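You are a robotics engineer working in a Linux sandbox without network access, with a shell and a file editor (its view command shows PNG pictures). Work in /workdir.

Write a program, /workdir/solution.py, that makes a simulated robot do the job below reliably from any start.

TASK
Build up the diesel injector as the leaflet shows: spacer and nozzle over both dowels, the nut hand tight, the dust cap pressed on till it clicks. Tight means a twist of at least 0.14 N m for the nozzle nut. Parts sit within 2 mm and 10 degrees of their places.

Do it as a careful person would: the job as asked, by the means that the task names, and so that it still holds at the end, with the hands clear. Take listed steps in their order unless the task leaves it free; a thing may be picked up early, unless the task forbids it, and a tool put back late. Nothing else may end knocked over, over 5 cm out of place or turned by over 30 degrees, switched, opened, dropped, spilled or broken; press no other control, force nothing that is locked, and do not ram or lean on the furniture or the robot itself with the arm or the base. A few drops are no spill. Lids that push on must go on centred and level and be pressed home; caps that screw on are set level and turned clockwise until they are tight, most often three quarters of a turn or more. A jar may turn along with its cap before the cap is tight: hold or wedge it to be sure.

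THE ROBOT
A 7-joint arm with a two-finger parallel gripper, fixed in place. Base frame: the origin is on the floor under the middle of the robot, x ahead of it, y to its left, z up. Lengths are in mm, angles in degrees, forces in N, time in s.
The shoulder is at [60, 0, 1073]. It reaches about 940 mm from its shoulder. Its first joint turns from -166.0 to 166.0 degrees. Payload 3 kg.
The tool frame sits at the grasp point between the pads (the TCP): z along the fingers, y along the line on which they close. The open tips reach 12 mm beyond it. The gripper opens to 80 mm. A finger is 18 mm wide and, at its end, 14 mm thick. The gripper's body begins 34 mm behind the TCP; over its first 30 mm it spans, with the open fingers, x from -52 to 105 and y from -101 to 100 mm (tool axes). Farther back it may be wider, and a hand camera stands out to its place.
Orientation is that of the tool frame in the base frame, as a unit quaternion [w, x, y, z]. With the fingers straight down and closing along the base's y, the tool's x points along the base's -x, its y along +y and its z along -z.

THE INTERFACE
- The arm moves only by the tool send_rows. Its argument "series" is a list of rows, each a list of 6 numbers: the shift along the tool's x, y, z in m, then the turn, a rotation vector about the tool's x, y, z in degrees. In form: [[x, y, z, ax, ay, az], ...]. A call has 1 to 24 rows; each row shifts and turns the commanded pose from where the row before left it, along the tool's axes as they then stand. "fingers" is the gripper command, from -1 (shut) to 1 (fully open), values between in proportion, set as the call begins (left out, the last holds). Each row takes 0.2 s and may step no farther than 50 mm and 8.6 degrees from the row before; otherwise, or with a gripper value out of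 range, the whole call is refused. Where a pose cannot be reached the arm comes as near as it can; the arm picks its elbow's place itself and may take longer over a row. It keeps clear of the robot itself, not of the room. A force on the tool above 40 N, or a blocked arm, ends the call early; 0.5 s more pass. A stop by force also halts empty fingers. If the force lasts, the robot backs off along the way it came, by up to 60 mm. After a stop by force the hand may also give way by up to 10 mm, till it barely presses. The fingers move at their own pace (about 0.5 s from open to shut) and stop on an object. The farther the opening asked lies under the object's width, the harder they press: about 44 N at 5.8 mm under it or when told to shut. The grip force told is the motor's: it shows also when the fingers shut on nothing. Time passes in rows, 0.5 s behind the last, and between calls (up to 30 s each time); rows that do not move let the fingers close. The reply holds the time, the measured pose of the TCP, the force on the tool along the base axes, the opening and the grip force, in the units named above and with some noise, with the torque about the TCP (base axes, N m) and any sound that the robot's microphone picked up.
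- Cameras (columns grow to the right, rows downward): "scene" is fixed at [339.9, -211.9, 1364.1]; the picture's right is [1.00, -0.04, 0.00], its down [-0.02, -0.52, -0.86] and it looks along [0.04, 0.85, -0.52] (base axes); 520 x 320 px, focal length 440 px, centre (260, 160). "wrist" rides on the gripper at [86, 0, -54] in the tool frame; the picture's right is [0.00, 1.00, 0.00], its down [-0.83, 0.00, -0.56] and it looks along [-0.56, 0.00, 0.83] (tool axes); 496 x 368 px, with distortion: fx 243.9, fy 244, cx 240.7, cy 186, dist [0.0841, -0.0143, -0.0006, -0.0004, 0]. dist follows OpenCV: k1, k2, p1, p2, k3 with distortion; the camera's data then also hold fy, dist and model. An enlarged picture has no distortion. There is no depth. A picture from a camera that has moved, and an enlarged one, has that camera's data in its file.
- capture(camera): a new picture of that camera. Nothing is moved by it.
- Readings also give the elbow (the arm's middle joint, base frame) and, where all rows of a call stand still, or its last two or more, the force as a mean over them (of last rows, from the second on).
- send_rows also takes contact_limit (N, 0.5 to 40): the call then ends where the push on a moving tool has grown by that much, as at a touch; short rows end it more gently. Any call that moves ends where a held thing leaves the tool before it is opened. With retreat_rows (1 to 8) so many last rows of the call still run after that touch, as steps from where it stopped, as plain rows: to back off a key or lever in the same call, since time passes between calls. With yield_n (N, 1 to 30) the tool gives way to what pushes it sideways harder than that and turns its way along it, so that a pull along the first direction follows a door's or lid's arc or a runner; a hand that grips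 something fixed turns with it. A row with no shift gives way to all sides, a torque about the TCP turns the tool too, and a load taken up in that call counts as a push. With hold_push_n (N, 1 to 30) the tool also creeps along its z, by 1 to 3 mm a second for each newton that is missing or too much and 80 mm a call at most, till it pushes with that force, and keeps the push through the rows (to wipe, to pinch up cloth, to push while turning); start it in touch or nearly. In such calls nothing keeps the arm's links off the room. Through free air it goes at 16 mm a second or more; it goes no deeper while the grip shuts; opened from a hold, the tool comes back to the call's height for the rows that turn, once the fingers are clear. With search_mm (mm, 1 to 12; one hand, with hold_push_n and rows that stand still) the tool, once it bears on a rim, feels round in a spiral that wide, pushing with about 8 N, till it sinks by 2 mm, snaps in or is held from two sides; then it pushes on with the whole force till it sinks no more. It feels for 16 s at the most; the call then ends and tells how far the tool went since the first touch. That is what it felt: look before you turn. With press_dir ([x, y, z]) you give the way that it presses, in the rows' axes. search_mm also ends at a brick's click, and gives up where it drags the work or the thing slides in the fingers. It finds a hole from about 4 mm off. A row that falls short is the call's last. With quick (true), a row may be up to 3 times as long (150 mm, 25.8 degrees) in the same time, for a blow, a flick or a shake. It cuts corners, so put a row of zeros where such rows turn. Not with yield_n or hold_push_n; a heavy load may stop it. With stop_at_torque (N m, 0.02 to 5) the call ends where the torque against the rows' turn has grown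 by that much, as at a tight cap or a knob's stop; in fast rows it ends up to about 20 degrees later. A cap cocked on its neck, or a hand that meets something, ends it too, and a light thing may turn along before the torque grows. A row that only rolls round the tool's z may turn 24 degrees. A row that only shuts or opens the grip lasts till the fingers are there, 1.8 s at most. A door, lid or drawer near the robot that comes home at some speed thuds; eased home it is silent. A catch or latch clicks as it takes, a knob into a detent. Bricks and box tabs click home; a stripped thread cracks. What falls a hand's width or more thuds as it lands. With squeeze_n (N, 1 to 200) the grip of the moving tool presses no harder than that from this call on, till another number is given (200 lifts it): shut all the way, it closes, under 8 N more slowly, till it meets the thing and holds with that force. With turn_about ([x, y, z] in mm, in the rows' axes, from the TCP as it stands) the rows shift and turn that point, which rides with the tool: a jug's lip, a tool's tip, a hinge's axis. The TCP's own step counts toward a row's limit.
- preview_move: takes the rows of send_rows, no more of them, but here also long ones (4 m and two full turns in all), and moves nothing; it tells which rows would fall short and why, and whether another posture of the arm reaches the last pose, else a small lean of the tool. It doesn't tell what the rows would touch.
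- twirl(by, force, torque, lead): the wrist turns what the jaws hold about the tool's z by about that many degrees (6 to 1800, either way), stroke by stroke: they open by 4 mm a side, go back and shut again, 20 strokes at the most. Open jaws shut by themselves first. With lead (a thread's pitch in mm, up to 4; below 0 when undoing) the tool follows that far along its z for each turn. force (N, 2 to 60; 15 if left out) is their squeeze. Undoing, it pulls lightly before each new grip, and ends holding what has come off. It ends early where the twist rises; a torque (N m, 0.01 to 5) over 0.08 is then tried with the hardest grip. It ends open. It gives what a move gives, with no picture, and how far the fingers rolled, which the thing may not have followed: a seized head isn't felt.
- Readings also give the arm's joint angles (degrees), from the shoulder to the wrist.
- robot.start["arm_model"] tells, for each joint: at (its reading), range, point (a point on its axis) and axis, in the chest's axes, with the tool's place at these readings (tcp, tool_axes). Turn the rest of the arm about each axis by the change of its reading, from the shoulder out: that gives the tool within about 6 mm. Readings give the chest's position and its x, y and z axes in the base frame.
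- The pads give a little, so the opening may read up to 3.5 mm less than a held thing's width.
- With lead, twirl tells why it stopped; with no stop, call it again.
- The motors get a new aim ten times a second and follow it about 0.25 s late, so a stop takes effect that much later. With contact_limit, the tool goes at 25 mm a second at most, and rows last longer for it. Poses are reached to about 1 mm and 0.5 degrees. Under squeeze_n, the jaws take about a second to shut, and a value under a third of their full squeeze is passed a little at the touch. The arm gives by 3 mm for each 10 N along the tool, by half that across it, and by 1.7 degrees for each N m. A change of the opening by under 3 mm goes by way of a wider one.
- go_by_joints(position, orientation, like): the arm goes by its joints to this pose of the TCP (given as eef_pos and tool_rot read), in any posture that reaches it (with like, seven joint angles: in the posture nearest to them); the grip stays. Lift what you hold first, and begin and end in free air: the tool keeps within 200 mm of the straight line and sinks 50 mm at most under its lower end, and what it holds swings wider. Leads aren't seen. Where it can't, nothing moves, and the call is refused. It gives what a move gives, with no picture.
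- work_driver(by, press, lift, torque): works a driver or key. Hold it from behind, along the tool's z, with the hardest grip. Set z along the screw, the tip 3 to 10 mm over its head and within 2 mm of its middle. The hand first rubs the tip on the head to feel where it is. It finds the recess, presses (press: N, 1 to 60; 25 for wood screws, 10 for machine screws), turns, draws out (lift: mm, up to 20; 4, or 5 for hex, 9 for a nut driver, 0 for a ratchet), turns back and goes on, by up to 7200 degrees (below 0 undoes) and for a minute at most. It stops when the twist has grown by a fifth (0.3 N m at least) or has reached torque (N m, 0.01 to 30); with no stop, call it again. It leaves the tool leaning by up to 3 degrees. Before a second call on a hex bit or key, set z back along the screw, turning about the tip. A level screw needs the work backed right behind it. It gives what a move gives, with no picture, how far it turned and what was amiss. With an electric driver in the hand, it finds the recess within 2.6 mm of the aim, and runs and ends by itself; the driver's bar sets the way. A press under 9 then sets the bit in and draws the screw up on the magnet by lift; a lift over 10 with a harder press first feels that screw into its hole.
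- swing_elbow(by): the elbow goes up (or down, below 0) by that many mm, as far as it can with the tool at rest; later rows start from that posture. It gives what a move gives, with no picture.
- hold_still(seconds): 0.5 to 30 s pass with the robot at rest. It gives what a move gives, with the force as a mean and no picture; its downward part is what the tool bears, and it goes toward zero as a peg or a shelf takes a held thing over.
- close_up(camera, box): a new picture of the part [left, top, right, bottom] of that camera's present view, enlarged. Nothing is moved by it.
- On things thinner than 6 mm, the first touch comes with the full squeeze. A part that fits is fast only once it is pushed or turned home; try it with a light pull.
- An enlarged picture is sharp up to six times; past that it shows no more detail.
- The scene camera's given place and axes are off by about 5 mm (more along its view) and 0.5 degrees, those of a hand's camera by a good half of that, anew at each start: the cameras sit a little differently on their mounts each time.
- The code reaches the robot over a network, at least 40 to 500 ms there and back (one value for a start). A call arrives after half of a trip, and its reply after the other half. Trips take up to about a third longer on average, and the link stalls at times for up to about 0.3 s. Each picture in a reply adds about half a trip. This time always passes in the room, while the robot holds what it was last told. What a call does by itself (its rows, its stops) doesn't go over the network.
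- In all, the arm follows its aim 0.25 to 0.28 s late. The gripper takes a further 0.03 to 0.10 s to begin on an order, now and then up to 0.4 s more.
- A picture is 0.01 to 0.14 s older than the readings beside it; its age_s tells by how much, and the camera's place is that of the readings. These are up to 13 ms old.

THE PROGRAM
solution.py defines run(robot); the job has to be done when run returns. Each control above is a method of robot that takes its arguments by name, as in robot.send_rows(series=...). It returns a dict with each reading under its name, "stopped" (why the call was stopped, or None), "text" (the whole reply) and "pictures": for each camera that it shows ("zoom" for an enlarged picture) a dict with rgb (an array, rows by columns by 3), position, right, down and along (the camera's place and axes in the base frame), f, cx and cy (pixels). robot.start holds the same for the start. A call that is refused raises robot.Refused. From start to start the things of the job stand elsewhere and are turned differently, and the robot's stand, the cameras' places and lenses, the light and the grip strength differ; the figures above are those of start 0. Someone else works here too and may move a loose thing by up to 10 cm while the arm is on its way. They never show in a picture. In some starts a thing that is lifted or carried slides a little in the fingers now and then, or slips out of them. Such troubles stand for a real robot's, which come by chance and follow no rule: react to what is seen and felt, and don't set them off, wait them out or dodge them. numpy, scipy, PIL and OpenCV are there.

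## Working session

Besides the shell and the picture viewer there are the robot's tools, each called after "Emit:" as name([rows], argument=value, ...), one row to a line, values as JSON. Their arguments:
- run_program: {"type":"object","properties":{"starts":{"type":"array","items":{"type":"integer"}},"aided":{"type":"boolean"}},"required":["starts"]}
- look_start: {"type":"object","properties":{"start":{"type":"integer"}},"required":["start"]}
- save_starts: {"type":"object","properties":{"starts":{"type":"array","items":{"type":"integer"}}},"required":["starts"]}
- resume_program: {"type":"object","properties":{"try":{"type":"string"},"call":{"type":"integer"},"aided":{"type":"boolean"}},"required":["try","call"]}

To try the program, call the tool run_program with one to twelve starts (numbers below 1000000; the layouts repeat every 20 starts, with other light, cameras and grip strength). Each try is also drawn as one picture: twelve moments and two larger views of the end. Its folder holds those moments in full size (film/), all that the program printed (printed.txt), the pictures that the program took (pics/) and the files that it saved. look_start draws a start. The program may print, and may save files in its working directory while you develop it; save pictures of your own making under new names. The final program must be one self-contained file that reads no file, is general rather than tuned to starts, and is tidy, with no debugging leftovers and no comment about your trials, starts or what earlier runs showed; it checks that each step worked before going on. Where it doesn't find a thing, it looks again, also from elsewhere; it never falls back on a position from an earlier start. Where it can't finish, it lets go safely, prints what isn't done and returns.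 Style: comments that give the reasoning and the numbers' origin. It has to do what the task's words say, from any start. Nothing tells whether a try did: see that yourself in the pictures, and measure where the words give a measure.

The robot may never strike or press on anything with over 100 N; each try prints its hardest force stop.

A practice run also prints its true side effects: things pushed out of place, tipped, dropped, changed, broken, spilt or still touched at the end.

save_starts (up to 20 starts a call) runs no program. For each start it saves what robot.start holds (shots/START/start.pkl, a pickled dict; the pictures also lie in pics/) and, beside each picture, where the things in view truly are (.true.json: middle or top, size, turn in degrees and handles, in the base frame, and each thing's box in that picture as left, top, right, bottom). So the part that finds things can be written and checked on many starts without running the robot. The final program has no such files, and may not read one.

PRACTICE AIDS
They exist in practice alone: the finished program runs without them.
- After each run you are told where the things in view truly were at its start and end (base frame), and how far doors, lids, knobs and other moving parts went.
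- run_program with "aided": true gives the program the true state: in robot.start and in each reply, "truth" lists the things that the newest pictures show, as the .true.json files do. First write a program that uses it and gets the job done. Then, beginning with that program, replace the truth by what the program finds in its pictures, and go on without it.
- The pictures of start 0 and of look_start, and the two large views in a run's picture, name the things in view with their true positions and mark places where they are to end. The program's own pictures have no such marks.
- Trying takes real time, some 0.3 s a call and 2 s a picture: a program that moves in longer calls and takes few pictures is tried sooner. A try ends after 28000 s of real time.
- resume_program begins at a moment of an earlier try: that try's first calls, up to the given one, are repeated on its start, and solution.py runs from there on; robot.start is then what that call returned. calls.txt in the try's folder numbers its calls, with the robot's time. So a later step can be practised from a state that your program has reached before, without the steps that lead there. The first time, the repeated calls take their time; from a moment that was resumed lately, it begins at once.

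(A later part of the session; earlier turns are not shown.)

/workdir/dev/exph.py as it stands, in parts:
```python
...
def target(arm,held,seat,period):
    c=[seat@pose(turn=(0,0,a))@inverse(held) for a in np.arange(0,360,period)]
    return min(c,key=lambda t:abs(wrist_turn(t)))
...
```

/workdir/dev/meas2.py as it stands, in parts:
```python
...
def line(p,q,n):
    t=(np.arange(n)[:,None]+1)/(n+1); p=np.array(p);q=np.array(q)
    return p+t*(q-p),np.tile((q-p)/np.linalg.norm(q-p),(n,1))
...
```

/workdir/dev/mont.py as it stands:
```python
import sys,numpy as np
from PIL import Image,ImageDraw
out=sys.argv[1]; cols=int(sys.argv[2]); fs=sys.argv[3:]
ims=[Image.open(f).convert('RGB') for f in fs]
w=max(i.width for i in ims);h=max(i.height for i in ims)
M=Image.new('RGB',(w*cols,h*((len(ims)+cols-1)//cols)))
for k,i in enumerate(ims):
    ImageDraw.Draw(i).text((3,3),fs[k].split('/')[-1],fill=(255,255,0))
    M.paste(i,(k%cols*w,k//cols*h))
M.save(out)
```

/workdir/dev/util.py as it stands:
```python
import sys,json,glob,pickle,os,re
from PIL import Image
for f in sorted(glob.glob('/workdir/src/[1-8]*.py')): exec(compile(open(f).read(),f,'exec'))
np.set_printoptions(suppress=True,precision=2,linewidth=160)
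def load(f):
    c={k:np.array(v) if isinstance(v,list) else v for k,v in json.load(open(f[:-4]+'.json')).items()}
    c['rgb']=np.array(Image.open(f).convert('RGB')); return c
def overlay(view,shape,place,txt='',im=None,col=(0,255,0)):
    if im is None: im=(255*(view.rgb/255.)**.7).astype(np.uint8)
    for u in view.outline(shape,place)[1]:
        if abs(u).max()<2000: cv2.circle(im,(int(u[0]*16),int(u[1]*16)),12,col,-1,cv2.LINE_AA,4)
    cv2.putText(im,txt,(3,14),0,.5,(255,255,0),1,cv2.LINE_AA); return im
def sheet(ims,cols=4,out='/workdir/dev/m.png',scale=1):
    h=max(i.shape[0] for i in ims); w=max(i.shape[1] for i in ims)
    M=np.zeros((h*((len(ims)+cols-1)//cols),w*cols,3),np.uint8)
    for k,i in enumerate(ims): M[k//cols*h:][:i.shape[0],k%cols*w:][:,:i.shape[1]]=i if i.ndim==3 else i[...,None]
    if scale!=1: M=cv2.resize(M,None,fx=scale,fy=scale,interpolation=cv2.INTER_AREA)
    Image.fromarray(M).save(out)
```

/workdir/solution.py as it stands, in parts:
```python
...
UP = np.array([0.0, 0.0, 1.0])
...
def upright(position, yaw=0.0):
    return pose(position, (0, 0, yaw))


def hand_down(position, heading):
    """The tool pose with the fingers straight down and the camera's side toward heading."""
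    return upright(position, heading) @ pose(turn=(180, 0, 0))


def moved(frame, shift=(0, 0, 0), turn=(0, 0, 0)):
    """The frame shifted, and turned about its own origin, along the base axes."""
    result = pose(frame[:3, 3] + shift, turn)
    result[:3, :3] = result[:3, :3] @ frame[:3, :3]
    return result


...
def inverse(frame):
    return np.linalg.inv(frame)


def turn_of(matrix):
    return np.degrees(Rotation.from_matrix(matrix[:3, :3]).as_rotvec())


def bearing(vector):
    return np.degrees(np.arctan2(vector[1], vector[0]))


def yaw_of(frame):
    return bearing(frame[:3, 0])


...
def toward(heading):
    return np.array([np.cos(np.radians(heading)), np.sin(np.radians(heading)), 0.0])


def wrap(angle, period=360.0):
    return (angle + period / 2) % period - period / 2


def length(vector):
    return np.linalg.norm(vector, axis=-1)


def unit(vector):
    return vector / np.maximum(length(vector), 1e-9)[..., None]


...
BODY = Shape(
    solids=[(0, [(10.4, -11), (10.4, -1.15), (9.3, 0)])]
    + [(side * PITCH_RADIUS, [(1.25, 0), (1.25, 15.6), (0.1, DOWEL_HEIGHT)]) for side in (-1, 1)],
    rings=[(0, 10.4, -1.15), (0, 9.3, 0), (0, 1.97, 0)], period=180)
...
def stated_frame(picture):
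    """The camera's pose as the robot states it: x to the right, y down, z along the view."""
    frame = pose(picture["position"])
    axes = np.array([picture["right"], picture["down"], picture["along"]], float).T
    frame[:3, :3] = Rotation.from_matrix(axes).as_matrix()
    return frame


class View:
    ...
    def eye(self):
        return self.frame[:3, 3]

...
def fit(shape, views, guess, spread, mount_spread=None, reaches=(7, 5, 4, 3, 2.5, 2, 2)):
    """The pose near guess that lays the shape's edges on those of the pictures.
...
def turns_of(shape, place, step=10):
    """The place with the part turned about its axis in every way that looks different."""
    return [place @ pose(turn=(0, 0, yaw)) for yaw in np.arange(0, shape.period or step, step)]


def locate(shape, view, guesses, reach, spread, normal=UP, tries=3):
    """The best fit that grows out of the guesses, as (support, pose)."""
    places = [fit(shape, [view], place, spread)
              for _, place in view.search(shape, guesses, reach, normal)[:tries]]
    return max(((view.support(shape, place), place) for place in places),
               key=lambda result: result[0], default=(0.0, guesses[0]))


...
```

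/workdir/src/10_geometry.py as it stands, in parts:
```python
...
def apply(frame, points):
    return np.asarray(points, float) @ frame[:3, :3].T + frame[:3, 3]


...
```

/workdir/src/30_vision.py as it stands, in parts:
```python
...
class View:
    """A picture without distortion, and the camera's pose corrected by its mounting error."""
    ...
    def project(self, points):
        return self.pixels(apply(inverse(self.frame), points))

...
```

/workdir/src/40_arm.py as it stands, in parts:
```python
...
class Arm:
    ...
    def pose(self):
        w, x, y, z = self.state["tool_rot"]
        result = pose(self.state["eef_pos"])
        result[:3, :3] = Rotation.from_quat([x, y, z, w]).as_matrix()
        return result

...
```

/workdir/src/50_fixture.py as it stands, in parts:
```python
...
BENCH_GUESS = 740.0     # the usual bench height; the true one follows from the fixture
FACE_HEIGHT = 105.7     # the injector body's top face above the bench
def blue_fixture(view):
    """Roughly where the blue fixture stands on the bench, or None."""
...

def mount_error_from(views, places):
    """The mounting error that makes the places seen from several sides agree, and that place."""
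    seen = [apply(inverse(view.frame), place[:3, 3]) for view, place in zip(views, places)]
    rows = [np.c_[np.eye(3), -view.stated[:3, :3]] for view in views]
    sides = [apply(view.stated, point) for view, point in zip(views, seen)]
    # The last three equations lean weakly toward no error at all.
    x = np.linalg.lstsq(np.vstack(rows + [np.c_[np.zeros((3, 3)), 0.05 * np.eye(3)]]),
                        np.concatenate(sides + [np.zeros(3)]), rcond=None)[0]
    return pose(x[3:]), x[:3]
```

```bash
cd /workdir && python3 dev/mont.py dev/m.png 3 runs/014_start0/pics/*zoom.png; ls runs/014_start0/pics; cat runs/014_start0/pics/*zoom.json
```

```text
000_scene.json
000_scene.png
000_wrist.json
000_wrist.png
003_zoom.json
003_zoom.png
007_zoom.json
007_zoom.png
010_zoom.json
010_zoom.png
014_zoom.json
014_zoom.png
017_zoom.json
017_zoom.png
{"position": [339.9, -211.9, 1364.1], "right": [0.999, -0.0443, 0.0], "down": [-0.023, -0.5176, -0.8553], "along": [0.0379, 0.8545, -0.5181], "f": 703.4, "cx": 280.8, "cy": 179.2, "age_s": 0.098}{"position": [339.9, -211.9, 1364.1], "right": [0.999, -0.0443, 0.0], "down": [-0.023, -0.5176, -0.8553], "along": [0.0379, 0.8545, -0.5181], "f": 703.4, "cx": 261.6, "cy": 180.8, "age_s": 0.093}{"position": [339.9, -211.9, 1364.1], "right": [0.999, -0.0443, 0.0], "down": [-0.023, -0.5176, -0.8553], "along": [0.0379, 0.8545, -0.5181], "f": 703.4, "cx": 261.6, "cy": 180.8, "age_s": 0.086}{"position": [339.9, -211.9, 1364.1], "right": [0.999, -0.0443, 0.0], "down": [-0.023, -0.5176, -0.8553], "along": [0.0379, 0.8545, -0.5181], "f": 703.4, "cx": 239.2, "cy": 166.4, "age_s": 0.09}{"position": [339.9, -211.9, 1364.1], "right": [0.999, -0.0443, 0.0], "down": [-0.023, -0.5176, -0.8553], "along": [0.0379, 0.8545, -0.5181], "f": 703.4, "cx": 260.0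, "cy": 156.8, "age_s": 0.075}
```

View /workdir/dev/m.png

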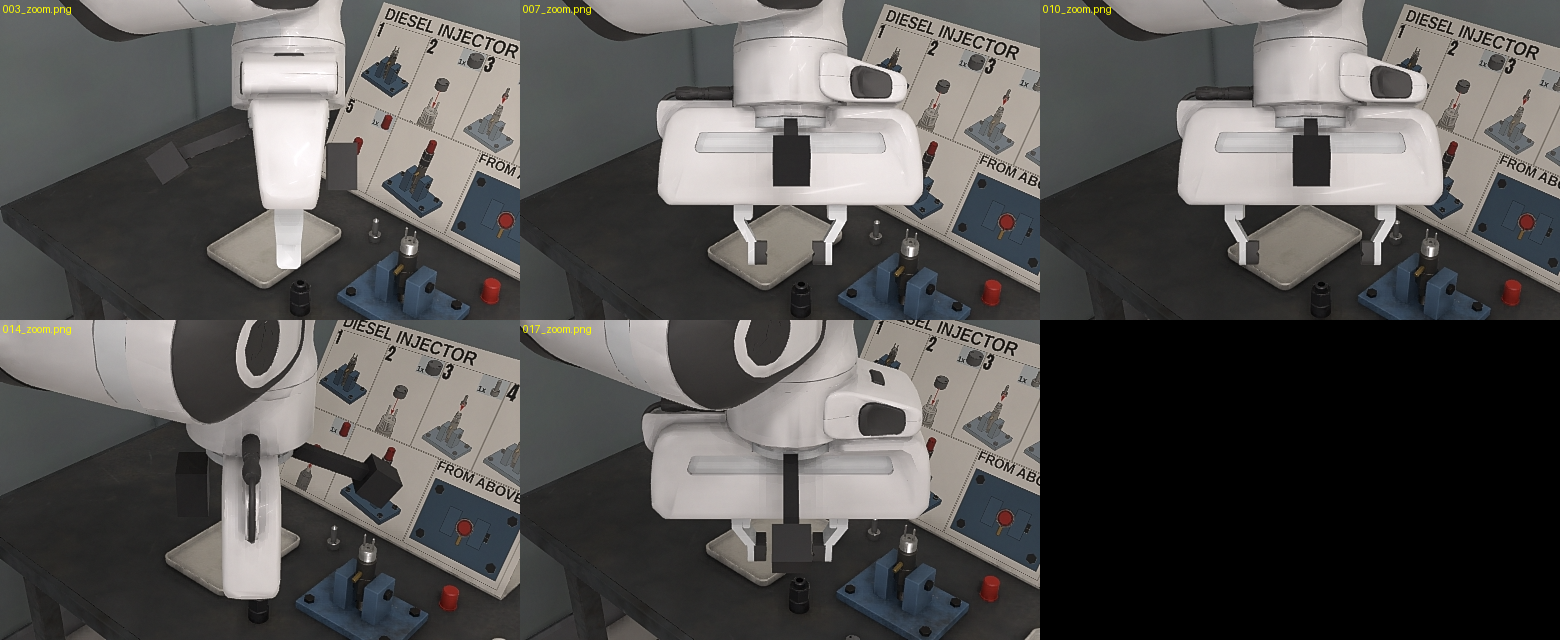

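```bash
cd /workdir && cat > dev/t3.py <<'EOF'
exec(open('/workdir/dev/util.py').read())
def T(p,q):
    r=pose(p); r[:3,:3]=Rotation.from_quat([*q[1:],q[0]]).as_matrix(); return r
ims=[]
for f,t,ax in [('003',T([358.8,233.0,1023.7],[-0.005,0.02,0.963,-0.268]),0),('007',T([359.4,232.8,1024.6],[-0.194,-0.666,0.696,-0.186]),1)]:
    v=View(load(f'runs/014_start0/pics/{f}_zoom.png'))
    a,b=np.meshgrid(np.arange(-120,120,.3),np.arange(-180,30,.3))
    P=np.zeros(a.shape+(3,)); P[...,ax]=a; P[...,2]=b
    u=v.project(apply(t,P)).astype(np.float32)
    im=cv2.remap((255*(v.rgb/255.)**.55).astype(np.uint8),u[...,0],u[...,1],cv2.INTER_CUBIC)
    for x in range(-120,120,20):
        c=int((x+120)/.3); cv2.line(im,(c,0),(c,700),(0,255,0) if x else (255,0,0),1); cv2.putText(im,str(x),(c+2,12),0,.4,(255,255,0))
    for z in range(-180,30,20):
        c=int((z+180)/.3); cv2.line(im,(0,c),(800,c),(0,255,0) if z else (255,0,0),1); cv2.putText(im,str(z),(2,c-2),0,.4,(255,255,0))
    ims.append(im)
sheet(ims,2)
EOF
python3 dev/t3.py
```

```text
(no output)
```

View /workdir/dev/m.png

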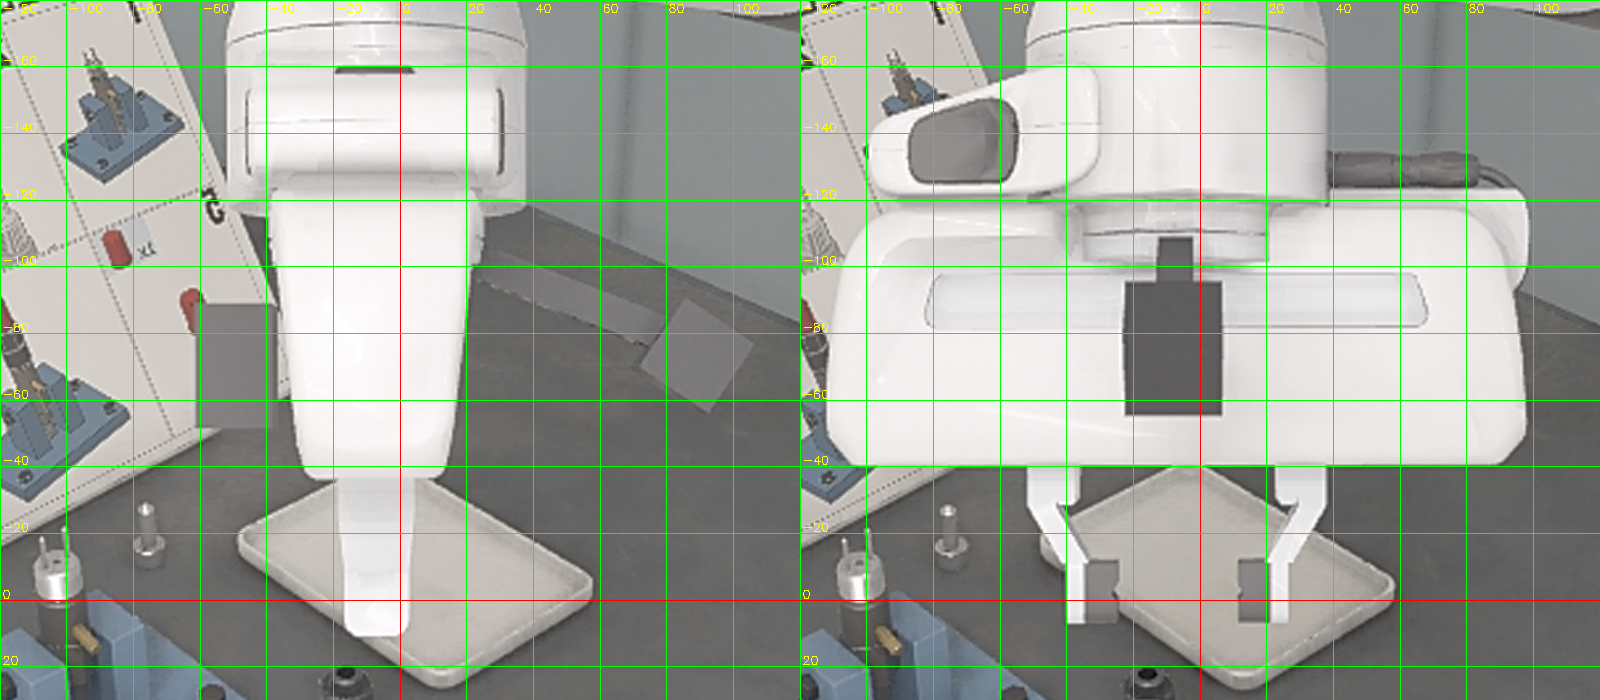

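```bash
cd /workdir && cat > src/40_arm.py <<'EOF'


# ---------------------------------------------------------------- the arm

ROWS_PER_CALL = 24
REST = [0.0] * 6
FULL_OPENING = 80.0


def wrist_turn(tool):
    """How far the camera's side is turned from facing the robot.

    The last joint allows about -119 to 209, so the wrap lies in the middle of the gap.
    """
    heading = bearing(tool[:3, 1]) + 90       # the closing line stays level when the hand leans
    return wrap(heading - bearing(tool[:3, 3]) - 180 - 45) + 45


def rows_between(start, target, count):
    """The rows that lead from start to target in count equal steps, on a straight line."""
    shift, turn = (target - start)[:3, 3] / count, turn_of(inverse(start) @ target) / count
    return [np.r_[(start @ pose(turn=k * turn))[:3, :3].T @ shift / 1000, turn].tolist()
            for k in range(count)]


class Arm:
    """Moves the tool to poses in the base frame and takes the pictures."""

    def __init__(self, robot):
        self.robot = robot
        self.state = robot.start
        self.aim = self.pose          # rows count from the commanded pose, which isn't reported
        self.lens = robot.start["pictures"]["wrist"]
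        self.mount = inverse(self.pose) @ stated_frame(self.lens)
        self.mount_error = np.eye(4)
        self.heard = ""

    @property
    def pose(self):
        w, x, y, z = self.state["tool_rot"]
        result = pose(self.state["eef_pos"])
        result[:3, :3] = Rotation.from_quat([x, y, z, w]).as_matrix()
        return result

    @property
    def opening(self):
        return self.state["grip_width"]

    @property
    def force(self):
        return np.array(self.state["contact_force"], float)

    def call(self, control, **arguments):
        """Runs a control; returns whether it ran to its end."""
        self.state = getattr(self.robot, control)(**arguments)
        self.heard += str(self.state.get("heard") or "")
        return not self.state["stopped"]

    def move(self, target, step=40.0, **options):
        """Goes in a straight line, at most step a row; returns whether it got there unhindered."""
        start = self.aim
        shift = target[:3, 3] - start[:3, 3]
        turn = turn_of(inverse(start) @ target)
        count = max(1, int(np.ceil(max(length(shift) / step, length(turn) / 8))))
        rows = rows_between(start, target, count)
        for first in range(0, count, ROWS_PER_CALL):
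            if not self.call("send_rows", series=rows[first:first + ROWS_PER_CALL], **options):
                # A stop leaves the commanded pose on the line, as far along as the tool got.
                share = np.clip((self.pose - start)[:3, 3] @ shift / max(shift @ shift, 1e-9), 0, 1)
                self.aim = moved(start, share * shift) @ pose(turn=share * turn)
                if length((self.aim - self.pose)[:3, 3]) > 3 or length(turn) > 2:
                    self.aim = self.pose
                return False
        self.aim = target
        if length((self.pose - target)[:3, 3]) > 4:
            self.aim = self.pose
            return False
        return True

    def shift(self, by, **options):
        return self.move(moved(self.aim, by), **options)

    def swing(self, target, **options):
        """As move, but the hand turns the way round that the last joint allows."""
        turn = (wrist_turn(target) - wrist_turn(self.aim)
                + wrap(bearing(target[:3, 3]) - bearing(self.aim[:3, 3])))
        if abs(turn) > 150:
            halfway = moved(self.aim, (target - self.aim)[:3, 3] / 2, (0, 0, turn / 2))
            if not self.move(halfway, **options):
                return False
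        return self.move(target, **options)

    def rest(self):
        self.call("send_rows", series=[REST])

    def settle(self, target, within, tries=12):
        """Corrects the aim until the tool is truly within that distance of target, sideways.

        Each joint sticks and then slips by about 0.1 degrees, 1 mm at the tool, so a small
        correction may do nothing or too much. Half corrections are repeated till one lands.
        """
        self.move(target)
        for _ in range(tries):
            miss = (target - self.pose)[:3, 3]
            if length(miss[:2]) <= within:
                break
            self.shift(0.5 * miss * [1, 1, 0.5])
        # The offset that has built up is what it takes to be at target: keep it from here on.
        self.aim = target

    def set_fingers(self, opening, **options):
        self.call("send_rows", series=[REST], fingers=2 * opening / FULL_OPENING - 1, **options)

    def enlarge(self, box):
        picture = self.robot.close_up(camera="wrist", box=np.round(box).astype(int).tolist())
        return View(picture["pictures"]["zoom"], self.mount_error)

    def look(self, point, width):
        """An enlarged picture of the hand camera that is about width across at point."""
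        x, y, z = apply(inverse(self.pose @ self.mount @ self.mount_error), point)
        f, radial = self.lens["f"], 1 + self.lens["dist"][0] * (x * x + y * y) / z ** 2
        size = np.array(self.lens["rgb"].shape[1::-1], float)
        middle = np.array([self.lens["cx"], self.lens["cy"]]) + f * radial * np.array([x, y]) / z
        half = size / 2 * np.clip(f * width / z / size[0], 1 / 6, 1)
        middle = np.clip(middle, half, size - half)
        return self.enlarge(np.r_[middle - half, middle + half])
EOF
python3 - <<'EOF'
import re
s=open('/workdir/src/50_fixture.py').read()
s=s[:s.index('def mount_error_from')]
s+='''def mount_error_from(views, places):
    """The camera's shift on its mount that makes the places seen agree, and their one point."""
    seen = [apply(inverse(view.frame), place[:3, 3]) for view, place in zip(views, places)]
    rows = [np.c_[np.eye(3), -view.stated[:3, :3]] for view in views]
    sides = [apply(view.stated, point) for view, point in zip(views, seen)]
    # The last three equations lean weakly toward no error at all.
    x = np.linalg.lstsq(np.vstack(rows + [np.c_[np.zeros((3, 3)), 0.05 * np.eye(3)]]),
                        np.concatenate(sides + [np.zeros(3)]), rcond=None)[0]
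    return pose(x[3:]), x[:3]


def body_in(view, guess, reach, depth):
    """The injector body up to reach beside the guess and depth before or behind it."""
    ray = unit(guess[:3, 3] - view.eye)
    # One step along the ray changes its size in the picture by 4 %, 0.4 mm at its rim.
    step = 0.04 * length(guess[:3, 3] - view.eye)
    guesses = [turned for along in step * np.arange(-(depth // step), depth // step + 1)
               for turned in turns_of(BODY, moved(guess, along * ray), 15)]
    _, place = locate(BODY, view, guesses, reach, (4, 4, 4, 0, 0, 5))
    # The rims have fixed the place; now the dowels get a finer search for the turn.
    return locate(BODY, view, turns_of(BODY, place, 4), 1, (4, 4, 4, 0, 0, 3))


def measure_body(arm, spot):
    """The pose of the injector body on the fixture near spot, or None.

    The hand camera is some mm off its stated place, and the dowels allow about 1 mm. Seen with
    the hand turned and leaning in several ways, the body tells both its own place and that error.
    It is seen where a held part will be, so what error is left is the same for both.
    """
    facing = bearing(spot) + 180
    body = upright([*spot[:2], BENCH_GUESS + FACE_HEIGHT])
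    arm.swing(hand_down([*spot[:2], max(arm.aim[2, 3], body[2, 3] + 200)], facing))
    for height, width, reach, depth in (130, 190, 55, 30), (60, 70, 12, 12):
        arm.move(hand_down(body[:3, 3] + height * UP, facing))
        arm.rest()
        support, body = body_in(arm.look(body[:3, 3], width), body, reach, depth)
        print("LOCK", round(support, 2), body[:3, 3], round(yaw_of(body), 1))
        if support < 0.45:
            return None
    views, places = [], []
    for turn, lean in (0, 0), (0, 25), (0, -20), (-70, 0), (50, 0), (140, 0):
        arm.swing(hand_down(body[:3, 3], facing + turn) @ pose(turn=(0, lean, 0)) @ pose(-28 * UP))
        arm.rest()
        view = arm.look(body[:3, 3] + 5 * UP, 56)
        support, place = body_in(view, body, 12, 8)
        print("CAL", round(support, 2), place[:3, 3], round(yaw_of(place), 1))
        if support > 0.55:
            views.append(view)
            places.append(place)
    if len(views) < 4:
        return None
    error, middle = mount_error_from(views, places)
    for view in views:
        view.frame = view.stated @ error
    print("LS", middle, error[:3, 3], [np.round(apply(v.frame @ inverse(v.stated), p[:3, 3]) - middle, 2).tolist() for v, p in zip(views, places)])
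    body = max((upright(middle, yaw_of(place)) for place in places),
               key=lambda place: sum(view.support(BODY, place) for view in views))
    body = fit(BODY, views, body, (1, 1, 1, 0, 0, 2), (1, 1, 1, 0.3, 0.3, 0.3))
    arm.mount_error = inverse(views[0].stated) @ views[0].frame
    print("BODY", body[:3, 3], round(yaw_of(body), 1), arm.mount_error[:3, 3], turn_of(arm.mount_error), [round(v.support(BODY, body), 2) for v in views])
    return body
'''
open('/workdir/src/50_fixture.py','w').write(s)
EOF
cat > dev/exp6.py <<'EOF'


def run(robot):
    import pickle,time
    np.set_printoptions(suppress=True,precision=2,linewidth=200)
    arm=Arm(robot)
    F=blue_fixture(View(robot.start['pictures']['scene']))
    t=time.process_time()
    body=measure_body(arm,F)
    print('cpu',time.process_time()-t)
    az=bearing(body[:3,3]); out=az+wrap(yaw_of(body)+90-az,180)
    B=body[:3,3]-FACE_HEIGHT*UP
    arm.shift([0,0,60]); arm.swing(hand_down(B+[0,0,220]-60*toward(out),out+180))
    arm.move(hand_down(B+[0,0,360]-120*toward(out),out+180)); arm.rest()
    robot.close_up(camera='wrist',box=[0,0,496,368])
    for box in ([0,0,256,190],[240,0,496,190],[0,120,256,310],[240,120,496,310]):
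        robot.close_up(camera='wrist',box=box)
    pickle.dump((body,arm.mount_error,out,arm.pose),open('cal.pkl','wb'))
    pr=[robot.preview_move(series=rows_between(arm.aim,hand_down(r*toward(az)+754*UP,az+180),1)) for r in (800,900,1000)]
    pickle.dump(pr,open('pr.pkl','wb'))
EOF
cat src/[1-8]*.py dev/exp6.py > solution.py
```

```text
(no output)
```

Emit:
run_program(starts=[0,1,2,3,4,5,6,7,8,9])

```text
start 0: the program ran to its end; ended at 52 s after 37 calls; force stops 0; side effects: none; picture: runs/015_start0/film.png
truly, at the start (base frame, mm): spacer disc middle [447.0, 406.0, 745.0], turned 110.0 degrees; injector nozzle middle [506.0, 624.0, 759.0], turned -77.0 degrees; nozzle nut middle [387.0, 477.0, 762.0], turned -130.0 degrees; red dust cap middle [637.0, 489.0, 753.0], turned 179.0 degrees
truly, at the end (base frame, mm): spacer disc middle [447.0, 406.0, 745.0], turned 110.0 degrees; injector nozzle middle [506.0, 624.0, 759.0], turned -77.0 degrees; nozzle nut middle [387.0, 477.0, 762.0], turned -130.0 degrees; red dust cap middle [637.0, 489.0, 753.0], turned 179.0 degrees; white nozzle tray middle [361.0, 615.0, 746.0], turned -45.0 degrees; white nut tray middle [658.0, 318.0, 746.0], turned -45.0 degrees
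LOCK 0.78 [522.74 478.87 839.71] -48.9
LOCK 0.79 [522.67 478.52 840.56] -45.2
CAL 0.74 [522.54 478.45 840.66] -44.1
CAL 0.79 [520.51 476.98 839.59] -43.8
CAL 0.75 [524.06 479.57 842.1 ] -44.4
CAL 0.71 [521.66 474.62 840.22] 135.0
CAL 0.76 [520.66 480.76 840.28] -45.1
CAL 0.81 [516.08 478.95 840.61] 134.8
LS [519.31 477.45 846.06] [ 1.41  0.45 -6.45] [[-0.14, -0.12, 0.18], [-0.16, 0.16, -0.03], [0.09, -0.11, 0.18], [0.18, -0.04, -0.24], [0.01, -0.02, -0.22], [0.02, 0.13, 0.14]]
BODY [519.32 477.51 846.46] 135.6 [ 0.8   0.43 -6.8 ] [-0.09  0.15 -0.64] [0.73, 0.73, 0.67, 0.71, 0.65, 0.81]
cpu 16.216066317

start 1: the program ran to its end; ended at 50 s after 37 calls; force stops 0; side effects: none; picture: runs/015_start1/film.png
truly, at the start (base frame, mm): spacer disc middle [578.0, 398.0, 745.0], turned -161.0 degrees; injector nozzle middle [768.0, 165.0, 759.0], turned 18.0 degrees; nozzle nut middle [738.0, 49.0, 762.0], turned -61.0 degrees; red dust cap middle [514.0, -6.0, 753.0], turned 107.0 degrees
truly, at the end (base frame, mm): spacer disc middle [578.0, 398.0, 745.0], turned -161.0 degrees; injector nozzle middle [768.0, 165.0, 759.0], turned 18.0 degrees; nozzle nut middle [738.0, 49.0, 762.0], turned -61.0 degrees; red dust cap middle [514.0, -6.0, 753.0], turned 107.0 degrees; white nut tray middle [640.0, -140.0, 746.0], turned -90.0 degrees; white nozzle tray middle [640.0, 280.0, 746.0], turned -90.0 degrees
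LOCK 0.73 [662.78  69.55 838.78] 96.4
LOCK 0.77 [659.65  70.22 843.61] 90.9
CAL 0.78 [659.6   70.5  843.98] 91.6
CAL 0.78 [658.18  70.15 841.95] -90.5
CAL 0.72 [659.95  70.2  845.61] 89.9
CAL 0.75 [656.85  65.92 844.02] 90.0
CAL 0.76 [657.35  73.58 843.9 ] 89.8
CAL 0.79 [651.67  72.03 843.99] 90.7
LS [655.12  69.8  845.94] [ 0.07 -2.47 -4.13] [[0.15, 0.18, 0.07], [-0.03, -0.0, -0.33], [0.07, -0.18, 0.07], [-0.23, 0.02, 0.12], [-0.16, 0.13, -0.01], [0.2, -0.14, 0.08]]
BODY [654.94  69.8  846.15] -89.9 [-0.56 -2.64 -4.22] [-0.11  0.31 -0.06] [0.61, 0.81, 0.61, 0.76, 0.76, 0.67]
cpu 16.660476815000003

start 2: the program ran to its end; ended at 54 s after 38 calls; force stops 0; side effects: none; picture: runs/015_start2/film.png
truly, at the start (base frame, mm): spacer disc middle [361.0, 622.0, 745.0], turned -92.0 degrees; injector nozzle middle [300.0, 686.0, 759.0], turned 147.0 degrees; nozzle nut middle [244.0, 406.0, 762.0], turned 4.0 degrees; red dust cap middle [95.0, 493.0, 753.0], turned -5.0 degrees; white nut tray middle [375.0, 460.0, 746.0], turned -45.0 degrees
truly, at the end (base frame, mm): spacer disc middle [361.0, 622.0, 745.0], turned -92.0 degrees; injector nozzle middle [300.0, 686.0, 759.0], turned 147.0 degrees; nozzle nut middle [244.0, 406.0, 762.0], turned 4.0 degrees; red dust cap middle [95.0, 493.0, 753.0], turned -5.0 degrees; white nut tray middle [375.0, 460.0, 746.0], turned -45.0 degrees; white nozzle tray middle [78.0, 757.0, 746.0], turned -45.0 degrees
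LOCK 0.74 [235.19 617.51 843.96] 135.4
LOCK 0.8 [235.24 617.12 844.51] 135.1
CAL 0.78 [235.21 617.03 844.82] 135.0
CAL 0.81 [235.29 616.69 845.4 ] 135.1
CAL 0.7 [235.14 617.5  844.12] -45.8
CAL 0.76 [234.92 619.71 844.83] -44.9
CAL 0.73 [237.06 616.   844.86] -44.9
CAL 0.8 [239.39 618.18 844.7 ] 135.0
LS [237.05 618.39 845.67] [-1.33  2.13  0.32] [[0.04, 0.05, 0.09], [0.18, -0.08, -0.25], [-0.17, 0.11, -0.01], [-0.15, 0.04, 0.1], [0.13, -0.04, 0.12], [-0.02, -0.08, -0.05]]
BODY [237.13 618.41 845.86] -45.1 [-1.07  2.16  0.33] [-0.04 -0.12  0.1 ] [0.78, 0.69, 0.48, 0.73, 0.74, 0.8]
cpu 16.385584309

start 3: the program ran to its end; ended at 50 s after 37 calls; force stops 0; side effects: none; picture: runs/015_start3/film.png
truly, at the start (base frame, mm): spacer disc middle [324.0, 602.0, 745.0], turned -42.0 degrees; injector nozzle middle [123.0, 455.0, 759.0], turned -85.0 degrees; nozzle nut middle [432.0, 568.0, 762.0], turned -106.0 degrees; red dust cap middle [553.0, 318.0, 757.0], turned 158.0 degrees; white nut tray middle [521.0, 350.0, 746.0], turned -67.0 degrees; white nozzle tray middle [220.0, 614.0, 746.0], turned -79.0 degrees; leaflet middle [636.0, 576.0, 873.0], turned -42.0 degrees
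truly, at the end (base frame, mm): spacer disc middle [324.0, 602.0, 745.0], turned -42.0 degrees; injector nozzle middle [123.0, 455.0, 759.0], turned -85.0 degrees; nozzle nut middle [432.0, 568.0, 762.0], turned -106.0 degrees; red dust cap middle [553.0, 318.0, 757.0], turned 158.0 degrees; white nozzle tray middle [220.0, 614.0, 746.0], turned -79.0 degrees; white nut tray middle [521.0, 350.0, 746.0], turned -67.0 degrees
LOCK 0.75 [344.92 444.8  846.42] 134.2
LOCK 0.78 [342.9  442.87 850.76] 134.0
CAL 0.77 [343.   442.66 850.69] -46.0
CAL 0.78 [344.2  444.37 850.19] 135.7
CAL 0.74 [342.06 441.8  850.42] 138.6
CAL 0.81 [343.8  442.35 850.91] -44.9
CAL 0.77 [342.39 442.33 850.57] 135.1
CAL 0.82 [342.73 441.25 850.78] -44.9
LS [343.16 442.   846.31] [-0.6  -2.94  3.33] [[0.01, -0.15, -0.02], [0.15, 0.1, 0.13], [-0.04, 0.24, -0.22], [-0.06, -0.08, 0.2], [-0.03, -0.08, -0.14], [-0.03, -0.04, 0.06]]
BODY [343.13 441.9  845.66] -44.9 [-0.5  -3.19  3.82] [ 0.07 -0.06 -0.05] [0.75, 0.8, 0.52, 0.8, 0.74, 0.81]
cpu 15.984867983

start 4: the program ran to its end; ended at 61 s after 37 calls; force stops 0; side effects: none; picture: runs/015_start4/film.png
truly, at the start (base frame, mm): spacer disc middle [560.0, 222.0, 745.0], turned -86.0 degrees; injector nozzle middle [681.0, 44.0, 759.0], turned 4.0 degrees; nozzle nut middle [850.0, -117.0, 766.0], turned -165.0 degrees; red dust cap middle [848.0, 118.0, 753.0], turned 48.0 degrees
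truly, at the end (base frame, mm): spacer disc middle [560.0, 222.0, 745.0], turned -86.0 degrees; injector nozzle middle [681.0, 44.0, 759.0], turned 4.0 degrees; nozzle nut middle [850.0, -117.0, 766.0], turned -165.0 degrees; red dust cap middle [848.0, 118.0, 753.0], turned 48.0 degrees; white nozzle tray middle [740.0, 330.0, 746.0], turned -90.0 degrees; white nut tray middle [791.0, -82.0, 746.0], turned -101.0 degrees
LOCK 0.78 [754.27 114.82 850.48] 88.2
LOCK 0.79 [754.   115.24 849.94] -90.9
CAL 0.78 [753.76 115.34 849.97] -89.6
CAL 0.79 [755.63 115.35 850.53] 87.6
CAL 0.7 [752.42 115.05 849.  ] -89.2
CAL 0.79 [750.84 119.52 849.98] 89.7
CAL 0.81 [757.16 115.44 849.99] 89.9
CAL 0.8 [759.03 121.33 849.87] -89.6
LS [755.32 119.29 845.85] [ 3.82 -0.62  4.57] [[0.05, 0.09, -0.0], [0.09, -0.12, 0.07], [0.05, -0.06, 0.03], [-0.05, 0.11, 0.1], [-0.1, -0.01, -0.02], [-0.04, -0.0, -0.18]]
BODY [755.32 119.24 846.2 ] -90.0 [ 3.71 -0.32  4.29] [0.03 0.05 0.07] [0.75, 0.69, 0.69, 0.78, 0.79, 0.79]
cpu 15.811577048

start 5: the program ran to its end; ended at 53 s after 37 calls; force stops 0; side effects: none; picture: runs/015_start5/film.png
truly, at the start (base frame, mm): spacer disc middle [689.0, 126.0, 745.0], turned -32.0 degrees; injector nozzle middle [765.0, 78.0, 759.0], turned -64.0 degrees; nozzle nut middle [744.0, 135.0, 762.0], turned 97.0 degrees; red dust cap middle [771.0, -41.0, 753.0], turned 63.0 degrees; white nut tray middle [640.0, -190.0, 746.0], turned -90.0 degrees
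truly, at the end (base frame, mm): spacer disc middle [689.0, 126.0, 745.0], turned -32.0 degrees; injector nozzle middle [765.0, 78.0, 759.0], turned -64.0 degrees; nozzle nut middle [744.0, 135.0, 762.0], turned 97.0 degrees; red dust cap middle [771.0, -41.0, 753.0], turned 63.0 degrees; white nozzle tray middle [640.0, 230.0, 746.0], turned -90.0 degrees; white nut tray middle [640.0, -190.0, 746.0], turned -90.0 degrees
LOCK 0.75 [655.48  18.11 846.11] 91.8
LOCK 0.77 [654.84  18.97 847.36] 90.4
CAL 0.76 [655.1   19.28 847.5 ] 90.7
CAL 0.77 [655.96  19.12 847.26] -90.4
CAL 0.77 [655.02  19.31 846.87] -90.8
CAL 0.73 [654.8   19.87 847.56] 90.0
CAL 0.77 [655.62  19.38 847.43] 90.0
CAL 0.82 [655.7   20.26 847.48] -90.2
LS [655.36  19.85 846.05] [ 0.56 -0.63  1.18] [[-0.15, -0.0, 0.12], [0.14, -0.2, -0.06], [0.22, 0.06, -0.38], [0.01, 0.12, 0.18], [-0.1, -0.02, 0.04], [-0.11, 0.05, 0.1]]
BODY [655.33  19.84 844.81] -90.3 [ 0.27 -1.78  2.26] [-0.21  0.2   0.28] [0.76, 0.48, 0.74, 0.73, 0.78, 0.81]
cpu 16.827871111

start 6: the program ran to its end; ended at 59 s after 37 calls; force stops 0; side effects: none; picture: runs/015_start6/film.png
truly, at the start (base frame, mm): spacer disc middle [316.0, 563.0, 749.0], turned -45.0 degrees; injector nozzle middle [385.0, 584.0, 759.0], turned -27.0 degrees; nozzle nut middle [362.0, 334.0, 762.0], turned 147.0 degrees; red dust cap middle [439.0, 320.0, 753.0], turned -176.0 degrees; white nut tray middle [551.0, 283.0, 746.0], turned -45.0 degrees; white nozzle tray middle [273.0, 511.0, 746.0], turned -45.0 degrees
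truly, at the end (base frame, mm): spacer disc middle [316.0, 563.0, 749.0], turned -45.0 degrees; injector nozzle middle [385.0, 584.0, 759.0], turned -27.0 degrees; nozzle nut middle [362.0, 334.0, 762.0], turned 147.0 degrees; red dust cap middle [439.0, 320.0, 753.0], turned -176.0 degrees; white nozzle tray middle [273.0, 511.0, 746.0], turned -45.0 degrees; white nut tray middle [551.0, 283.0, 746.0], turned -45.0 degrees
LOCK 0.73 [414.81 441.98 841.12] 141.0
LOCK 0.8 [414.44 441.65 842.98] 134.8
CAL 0.76 [414.33 441.74 843.25] 134.7
CAL 0.77 [413.41 440.77 843.15] 134.6
CAL 0.79 [415.39 442.44 843.26] -41.2
CAL 0.73 [413.33 440.67 843.03] 134.8
CAL 0.78 [414.04 442.7  843.23] 134.7
CAL 0.8 [412.26 443.03 843.25] -45.2
LS [413.13 441.97 846.37] [ 1.12  1.27 -3.06] [[-0.09, -0.0, 0.13], [-0.06, 0.11, 0.0], [0.29, -0.08, -0.27], [0.01, 0.0, -0.09], [-0.11, -0.08, 0.11], [-0.05, 0.04, 0.13]]
BODY [413.02 442.   846.12] 134.7 [ 1.08  0.84 -2.69] [-0.14  0.03  0.03] [0.76, 0.77, 0.43, 0.73, 0.78, 0.8]
cpu 15.356637827000002

start 7: the program ran to its end; ended at 50 s after 37 calls; force stops 0; side effects: none; picture: runs/015_start7/film.png
truly, at the start (base frame, mm): spacer disc middle [206.0, 685.0, 745.0], turned 71.0 degrees; injector nozzle middle [458.0, 603.0, 759.0], turned 69.0 degrees; nozzle nut middle [341.0, 443.0, 762.0], turned 143.0 degrees; red dust cap middle [406.0, 400.0, 753.0], turned -136.0 degrees; white nozzle tray middle [290.0, 615.0, 746.0], turned -45.0 degrees
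truly, at the end (base frame, mm): spacer disc middle [206.0, 685.0, 745.0], turned 71.0 degrees; injector nozzle middle [458.0, 603.0, 759.0], turned 69.0 degrees; nozzle nut middle [341.0, 443.0, 762.0], turned 143.0 degrees; red dust cap middle [406.0, 400.0, 753.0], turned -136.0 degrees; white nozzle tray middle [290.0, 615.0, 746.0], turned -45.0 degrees; white nut tray middle [587.0, 318.0, 746.0], turned -45.0 degrees
LOCK 0.77 [448.5  478.35 845.34] -45.3
LOCK 0.79 [448.01 476.68 848.14] 133.6
CAL 0.76 [448.17 476.58 848.11] 135.4
CAL 0.77 [448.72 477.03 848.25] 135.9
CAL 0.71 [447.54 476.02 847.49] 139.4
CAL 0.74 [447.53 477.49 848.04] -45.3
CAL 0.78 [449.17 476.56 848.03] 134.8
CAL 0.8 [449.95 477.82 848.29] 134.9
LS [448.7  477.47 846.08] [ 0.33 -0.19  2.27] [[0.04, 0.13, 0.04], [-0.09, -0.08, -0.1], [-0.16, -0.01, -0.08], [-0.02, -0.17, -0.04], [0.07, 0.18, -0.04], [0.16, -0.06, 0.22]]
BODY [448.58 477.41 845.99] -45.3 [ 0.43 -0.22  2.32] [ 0.02 -0.08 -0.12] [0.7, 0.76, 0.67, 0.73, 0.65, 0.81]
cpu 16.104812788

start 8: the program ran to its end; ended at 51 s after 37 calls; force stops 0; side effects: none; picture: runs/015_start8/film.png
truly, at the start (base frame, mm): spacer disc middle [566.0, 610.0, 745.0], turned -77.0 degrees; injector nozzle middle [523.0, 351.0, 759.0], turned 90.0 degrees; nozzle nut middle [670.0, 498.0, 762.0], turned 152.0 degrees; red dust cap middle [551.0, 260.0, 753.0], turned 130.0 degrees; white nut tray middle [693.0, 283.0, 746.0], turned -45.0 degrees
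truly, at the end (base frame, mm): spacer disc middle [566.0, 610.0, 745.0], turned -77.0 degrees; injector nozzle middle [523.0, 351.0, 759.0], turned 90.0 degrees; nozzle nut middle [670.0, 498.0, 762.0], turned 152.0 degrees; red dust cap middle [551.0, 260.0, 753.0], turned 130.0 degrees; white nut tray middle [693.0, 283.0, 746.0], turned -45.0 degrees; white nozzle tray middle [462.0, 628.0, 746.0], turned -75.0 degrees
LOCK 0.73 [554.58 444.34 846.4 ] -47.1
LOCK 0.79 [553.09 442.66 849.12] 134.2
CAL 0.77 [552.57 442.4  849.34] -45.0
CAL 0.77 [553.87 443.25 849.66] -45.1
CAL 0.71 [551.76 441.82 848.45] -45.2
CAL 0.72 [554.23 444.27 849.25] 135.2
CAL 0.78 [552.98 440.7  849.2 ] 135.3
CAL 0.77 [556.36 440.55 849.61] -44.9
LS [554.76 442.15 846.05] [-1.52 -0.5   3.6 ] [[0.0, -0.0, 0.02], [0.09, -0.08, -0.02], [0.01, 0.04, -0.12], [-0.03, -0.04, -0.06], [-0.16, 0.07, -0.12], [0.09, 0.01, 0.3]]
BODY [554.66 442.12 845.69] -44.9 [-1.53 -0.34  3.71] [0.21 0.02 0.04] [0.78, 0.67, 0.7, 0.69, 0.74, 0.78]
cpu 15.939355142999998

start 9: the program ran to its end; ended at 54 s after 38 calls; force stops 0; side effects: none; picture: runs/015_start9/film.png
truly, at the start (base frame, mm): spacer disc middle [516.0, 548.0, 745.0], turned 140.0 degrees; injector nozzle middle [267.0, 477.0, 759.0], turned -163.0 degrees; nozzle nut middle [321.0, 528.0, 762.0], turned -41.0 degrees; red dust cap middle [590.0, 285.0, 753.0], turned 9.0 degrees
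truly, at the end (base frame, mm): spacer disc middle [516.0, 548.0, 745.0], turned 140.0 degrees; injector nozzle middle [267.0, 477.0, 759.0], turned -163.0 degrees; nozzle nut middle [321.0, 528.0, 762.0], turned -41.0 degrees; red dust cap middle [590.0, 285.0, 753.0], turned 9.0 degrees; white nut tray middle [551.0, 424.0, 746.0], turned -45.0 degrees; white nozzle tray middle [254.0, 721.0, 746.0], turned -45.0 degrees
LOCK 0.76 [417.21 584.66 842.55] 137.1
LOCK 0.8 [416.61 583.88 844.29] -45.8
CAL 0.79 [416.6  584.03 844.53] -44.6
CAL 0.8 [416.1  583.22 843.92] -44.9
CAL 0.73 [416.87 584.18 845.15] -45.2
CAL 0.73 [415.37 580.82 844.6 ] -45.1
CAL 0.77 [415.11 585.6  844.55] -45.1
CAL 0.83 [411.45 584.64 844.78] -44.6
LS [413.88 583.28 846.04] [ 1.96 -0.79 -2.31] [[0.01, 0.16, -0.06], [-0.05, 0.03, 0.02], [0.07, -0.01, -0.18], [0.01, -0.12, 0.02], [-0.06, -0.13, -0.02], [0.02, 0.06, 0.21]]
BODY [413.76 583.21 845.7 ] -44.9 [ 1.69 -1.32 -1.78] [-0.17  0.1  -0.21] [0.76, 0.79, 0.7, 0.73, 0.75, 0.84]
cpu 16.46638256
```

```bash
cd /workdir && python3 - <<'EOF'
s=open('/workdir/src/50_fixture.py').read()
s=s[:s.index('def body_in')].replace('105.7 ','106.0 ')
s+='''def depths_of(place, view, depth):
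    """The place moved up to depth along its ray, in steps that change its size by 4 %."""
    ray = place[:3, 3] - view.eye
    count = int(depth / (0.04 * length(ray)))
    return [moved(place, 0.04 * k * ray) for k in range(-count, count + 1)]


def measure_body(arm, spot):
    """The pose of the injector body on the fixture near spot, or None.

    The hand camera is some mm off its stated place, and the dowels allow about 1 mm. Seen with
    the hand turned and leaning in several ways, the body tells both its own place and that error.
    It is seen where a held part will be, so what error is left is the same for both.
    """
    facing = bearing(spot) + 180
    body = upright([*spot[:2], BENCH_GUESS + FACE_HEIGHT])
    arm.swing(hand_down([*spot[:2], max(arm.aim[2, 3], body[2, 3] + 200)], facing))
    for height, width, reach, depth in (130, 190, 55, 30), (60, 70, 12, 12):
        arm.move(hand_down(body[:3, 3] + height * UP, facing))
        arm.rest()
        view = arm.look(body[:3, 3], width)
        guesses = [g for place in depths_of(body, view, depth) for g in turns_of(BODY, place, 20)]
        _, body = locate(BODY, view, guesses, reach, (4, 4, 4, 0, 0, 5))
        # The rims have fixed the place; now the dowels get a finer search for the turn.
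        support, body = locate(BODY, view, turns_of(BODY, body, 4), 1, (4, 4, 4, 0, 0, 3))
        print("LOCK", round(support, 2), body[:3, 3], round(yaw_of(body), 1))
        if support < 0.55:      # the body gives over 0.7, anything else under 0.4
            return None
    views, places = [], []
    for turn, lean in (0, 0), (0, 25), (0, -20), (-70, 0), (50, 0), (140, 0):
        arm.swing(hand_down(body[:3, 3], facing + turn) @ pose(turn=(0, lean, 0)) @ pose(-28 * UP))
        arm.rest()
        view = arm.look(body[:3, 3] + 5 * UP, 56)
        support, place = locate(BODY, view, depths_of(body, view, 10), 14, (4, 4, 4, 0, 0, 2))
        if support > 0.55:
            views.append(view)
            places.append(place)
    if len(views) < 5:
        return None
    arm.mount_error, middle = mount_error_from(views, places)
    yaw = yaw_of(body) + np.median([wrap(yaw_of(place) - yaw_of(body)) for place in places])
    print("LS", middle, round(yaw, 1), arm.mount_error[:3, 3], len(views), max(length(apply(v.stated @ arm.mount_error @ inverse(v.frame), p[:3, 3]) - middle) for v, p in zip(views, places)))
    return upright(middle, yaw)
'''
open('/workdir/src/50_fixture.py','w').write(s)
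EOF
cat src/[1-8]*.py dev/exp6.py > solution.py
python3 - <<'EOF'
import pickle
for p in pickle.load(open('/workdir/runs/015_start4/pr.pkl','rb')): print(p)
EOF
```

```text
{'stopped': None, 'text': 'every row is in reach', 'every row is in reach': '', 'pictures': {}}
{'stopped': None, 'text': 'would fall short: row 1 (row 1: the arm is stretched; short by 57.0 mm and 1.0 degrees; no clear posture reaches the last pose from here)', 'would fall short': 'row 1 (row 1: the arm is stretched; short by 57.0 mm and 1.0 degrees; no clear posture reaches the last pose from here)', 'pictures': {}}
{'stopped': None, 'text': 'would fall short: row 1 (row 1: the arm is stretched; short by 184.0 mm and 4.0 degrees; no clear posture reaches the last pose from here)', 'would fall short': 'row 1 (row 1: the arm is stretched; short by 184.0 mm and 4.0 degrees; no clear posture reaches the last pose from here)', 'pictures': {}}
```

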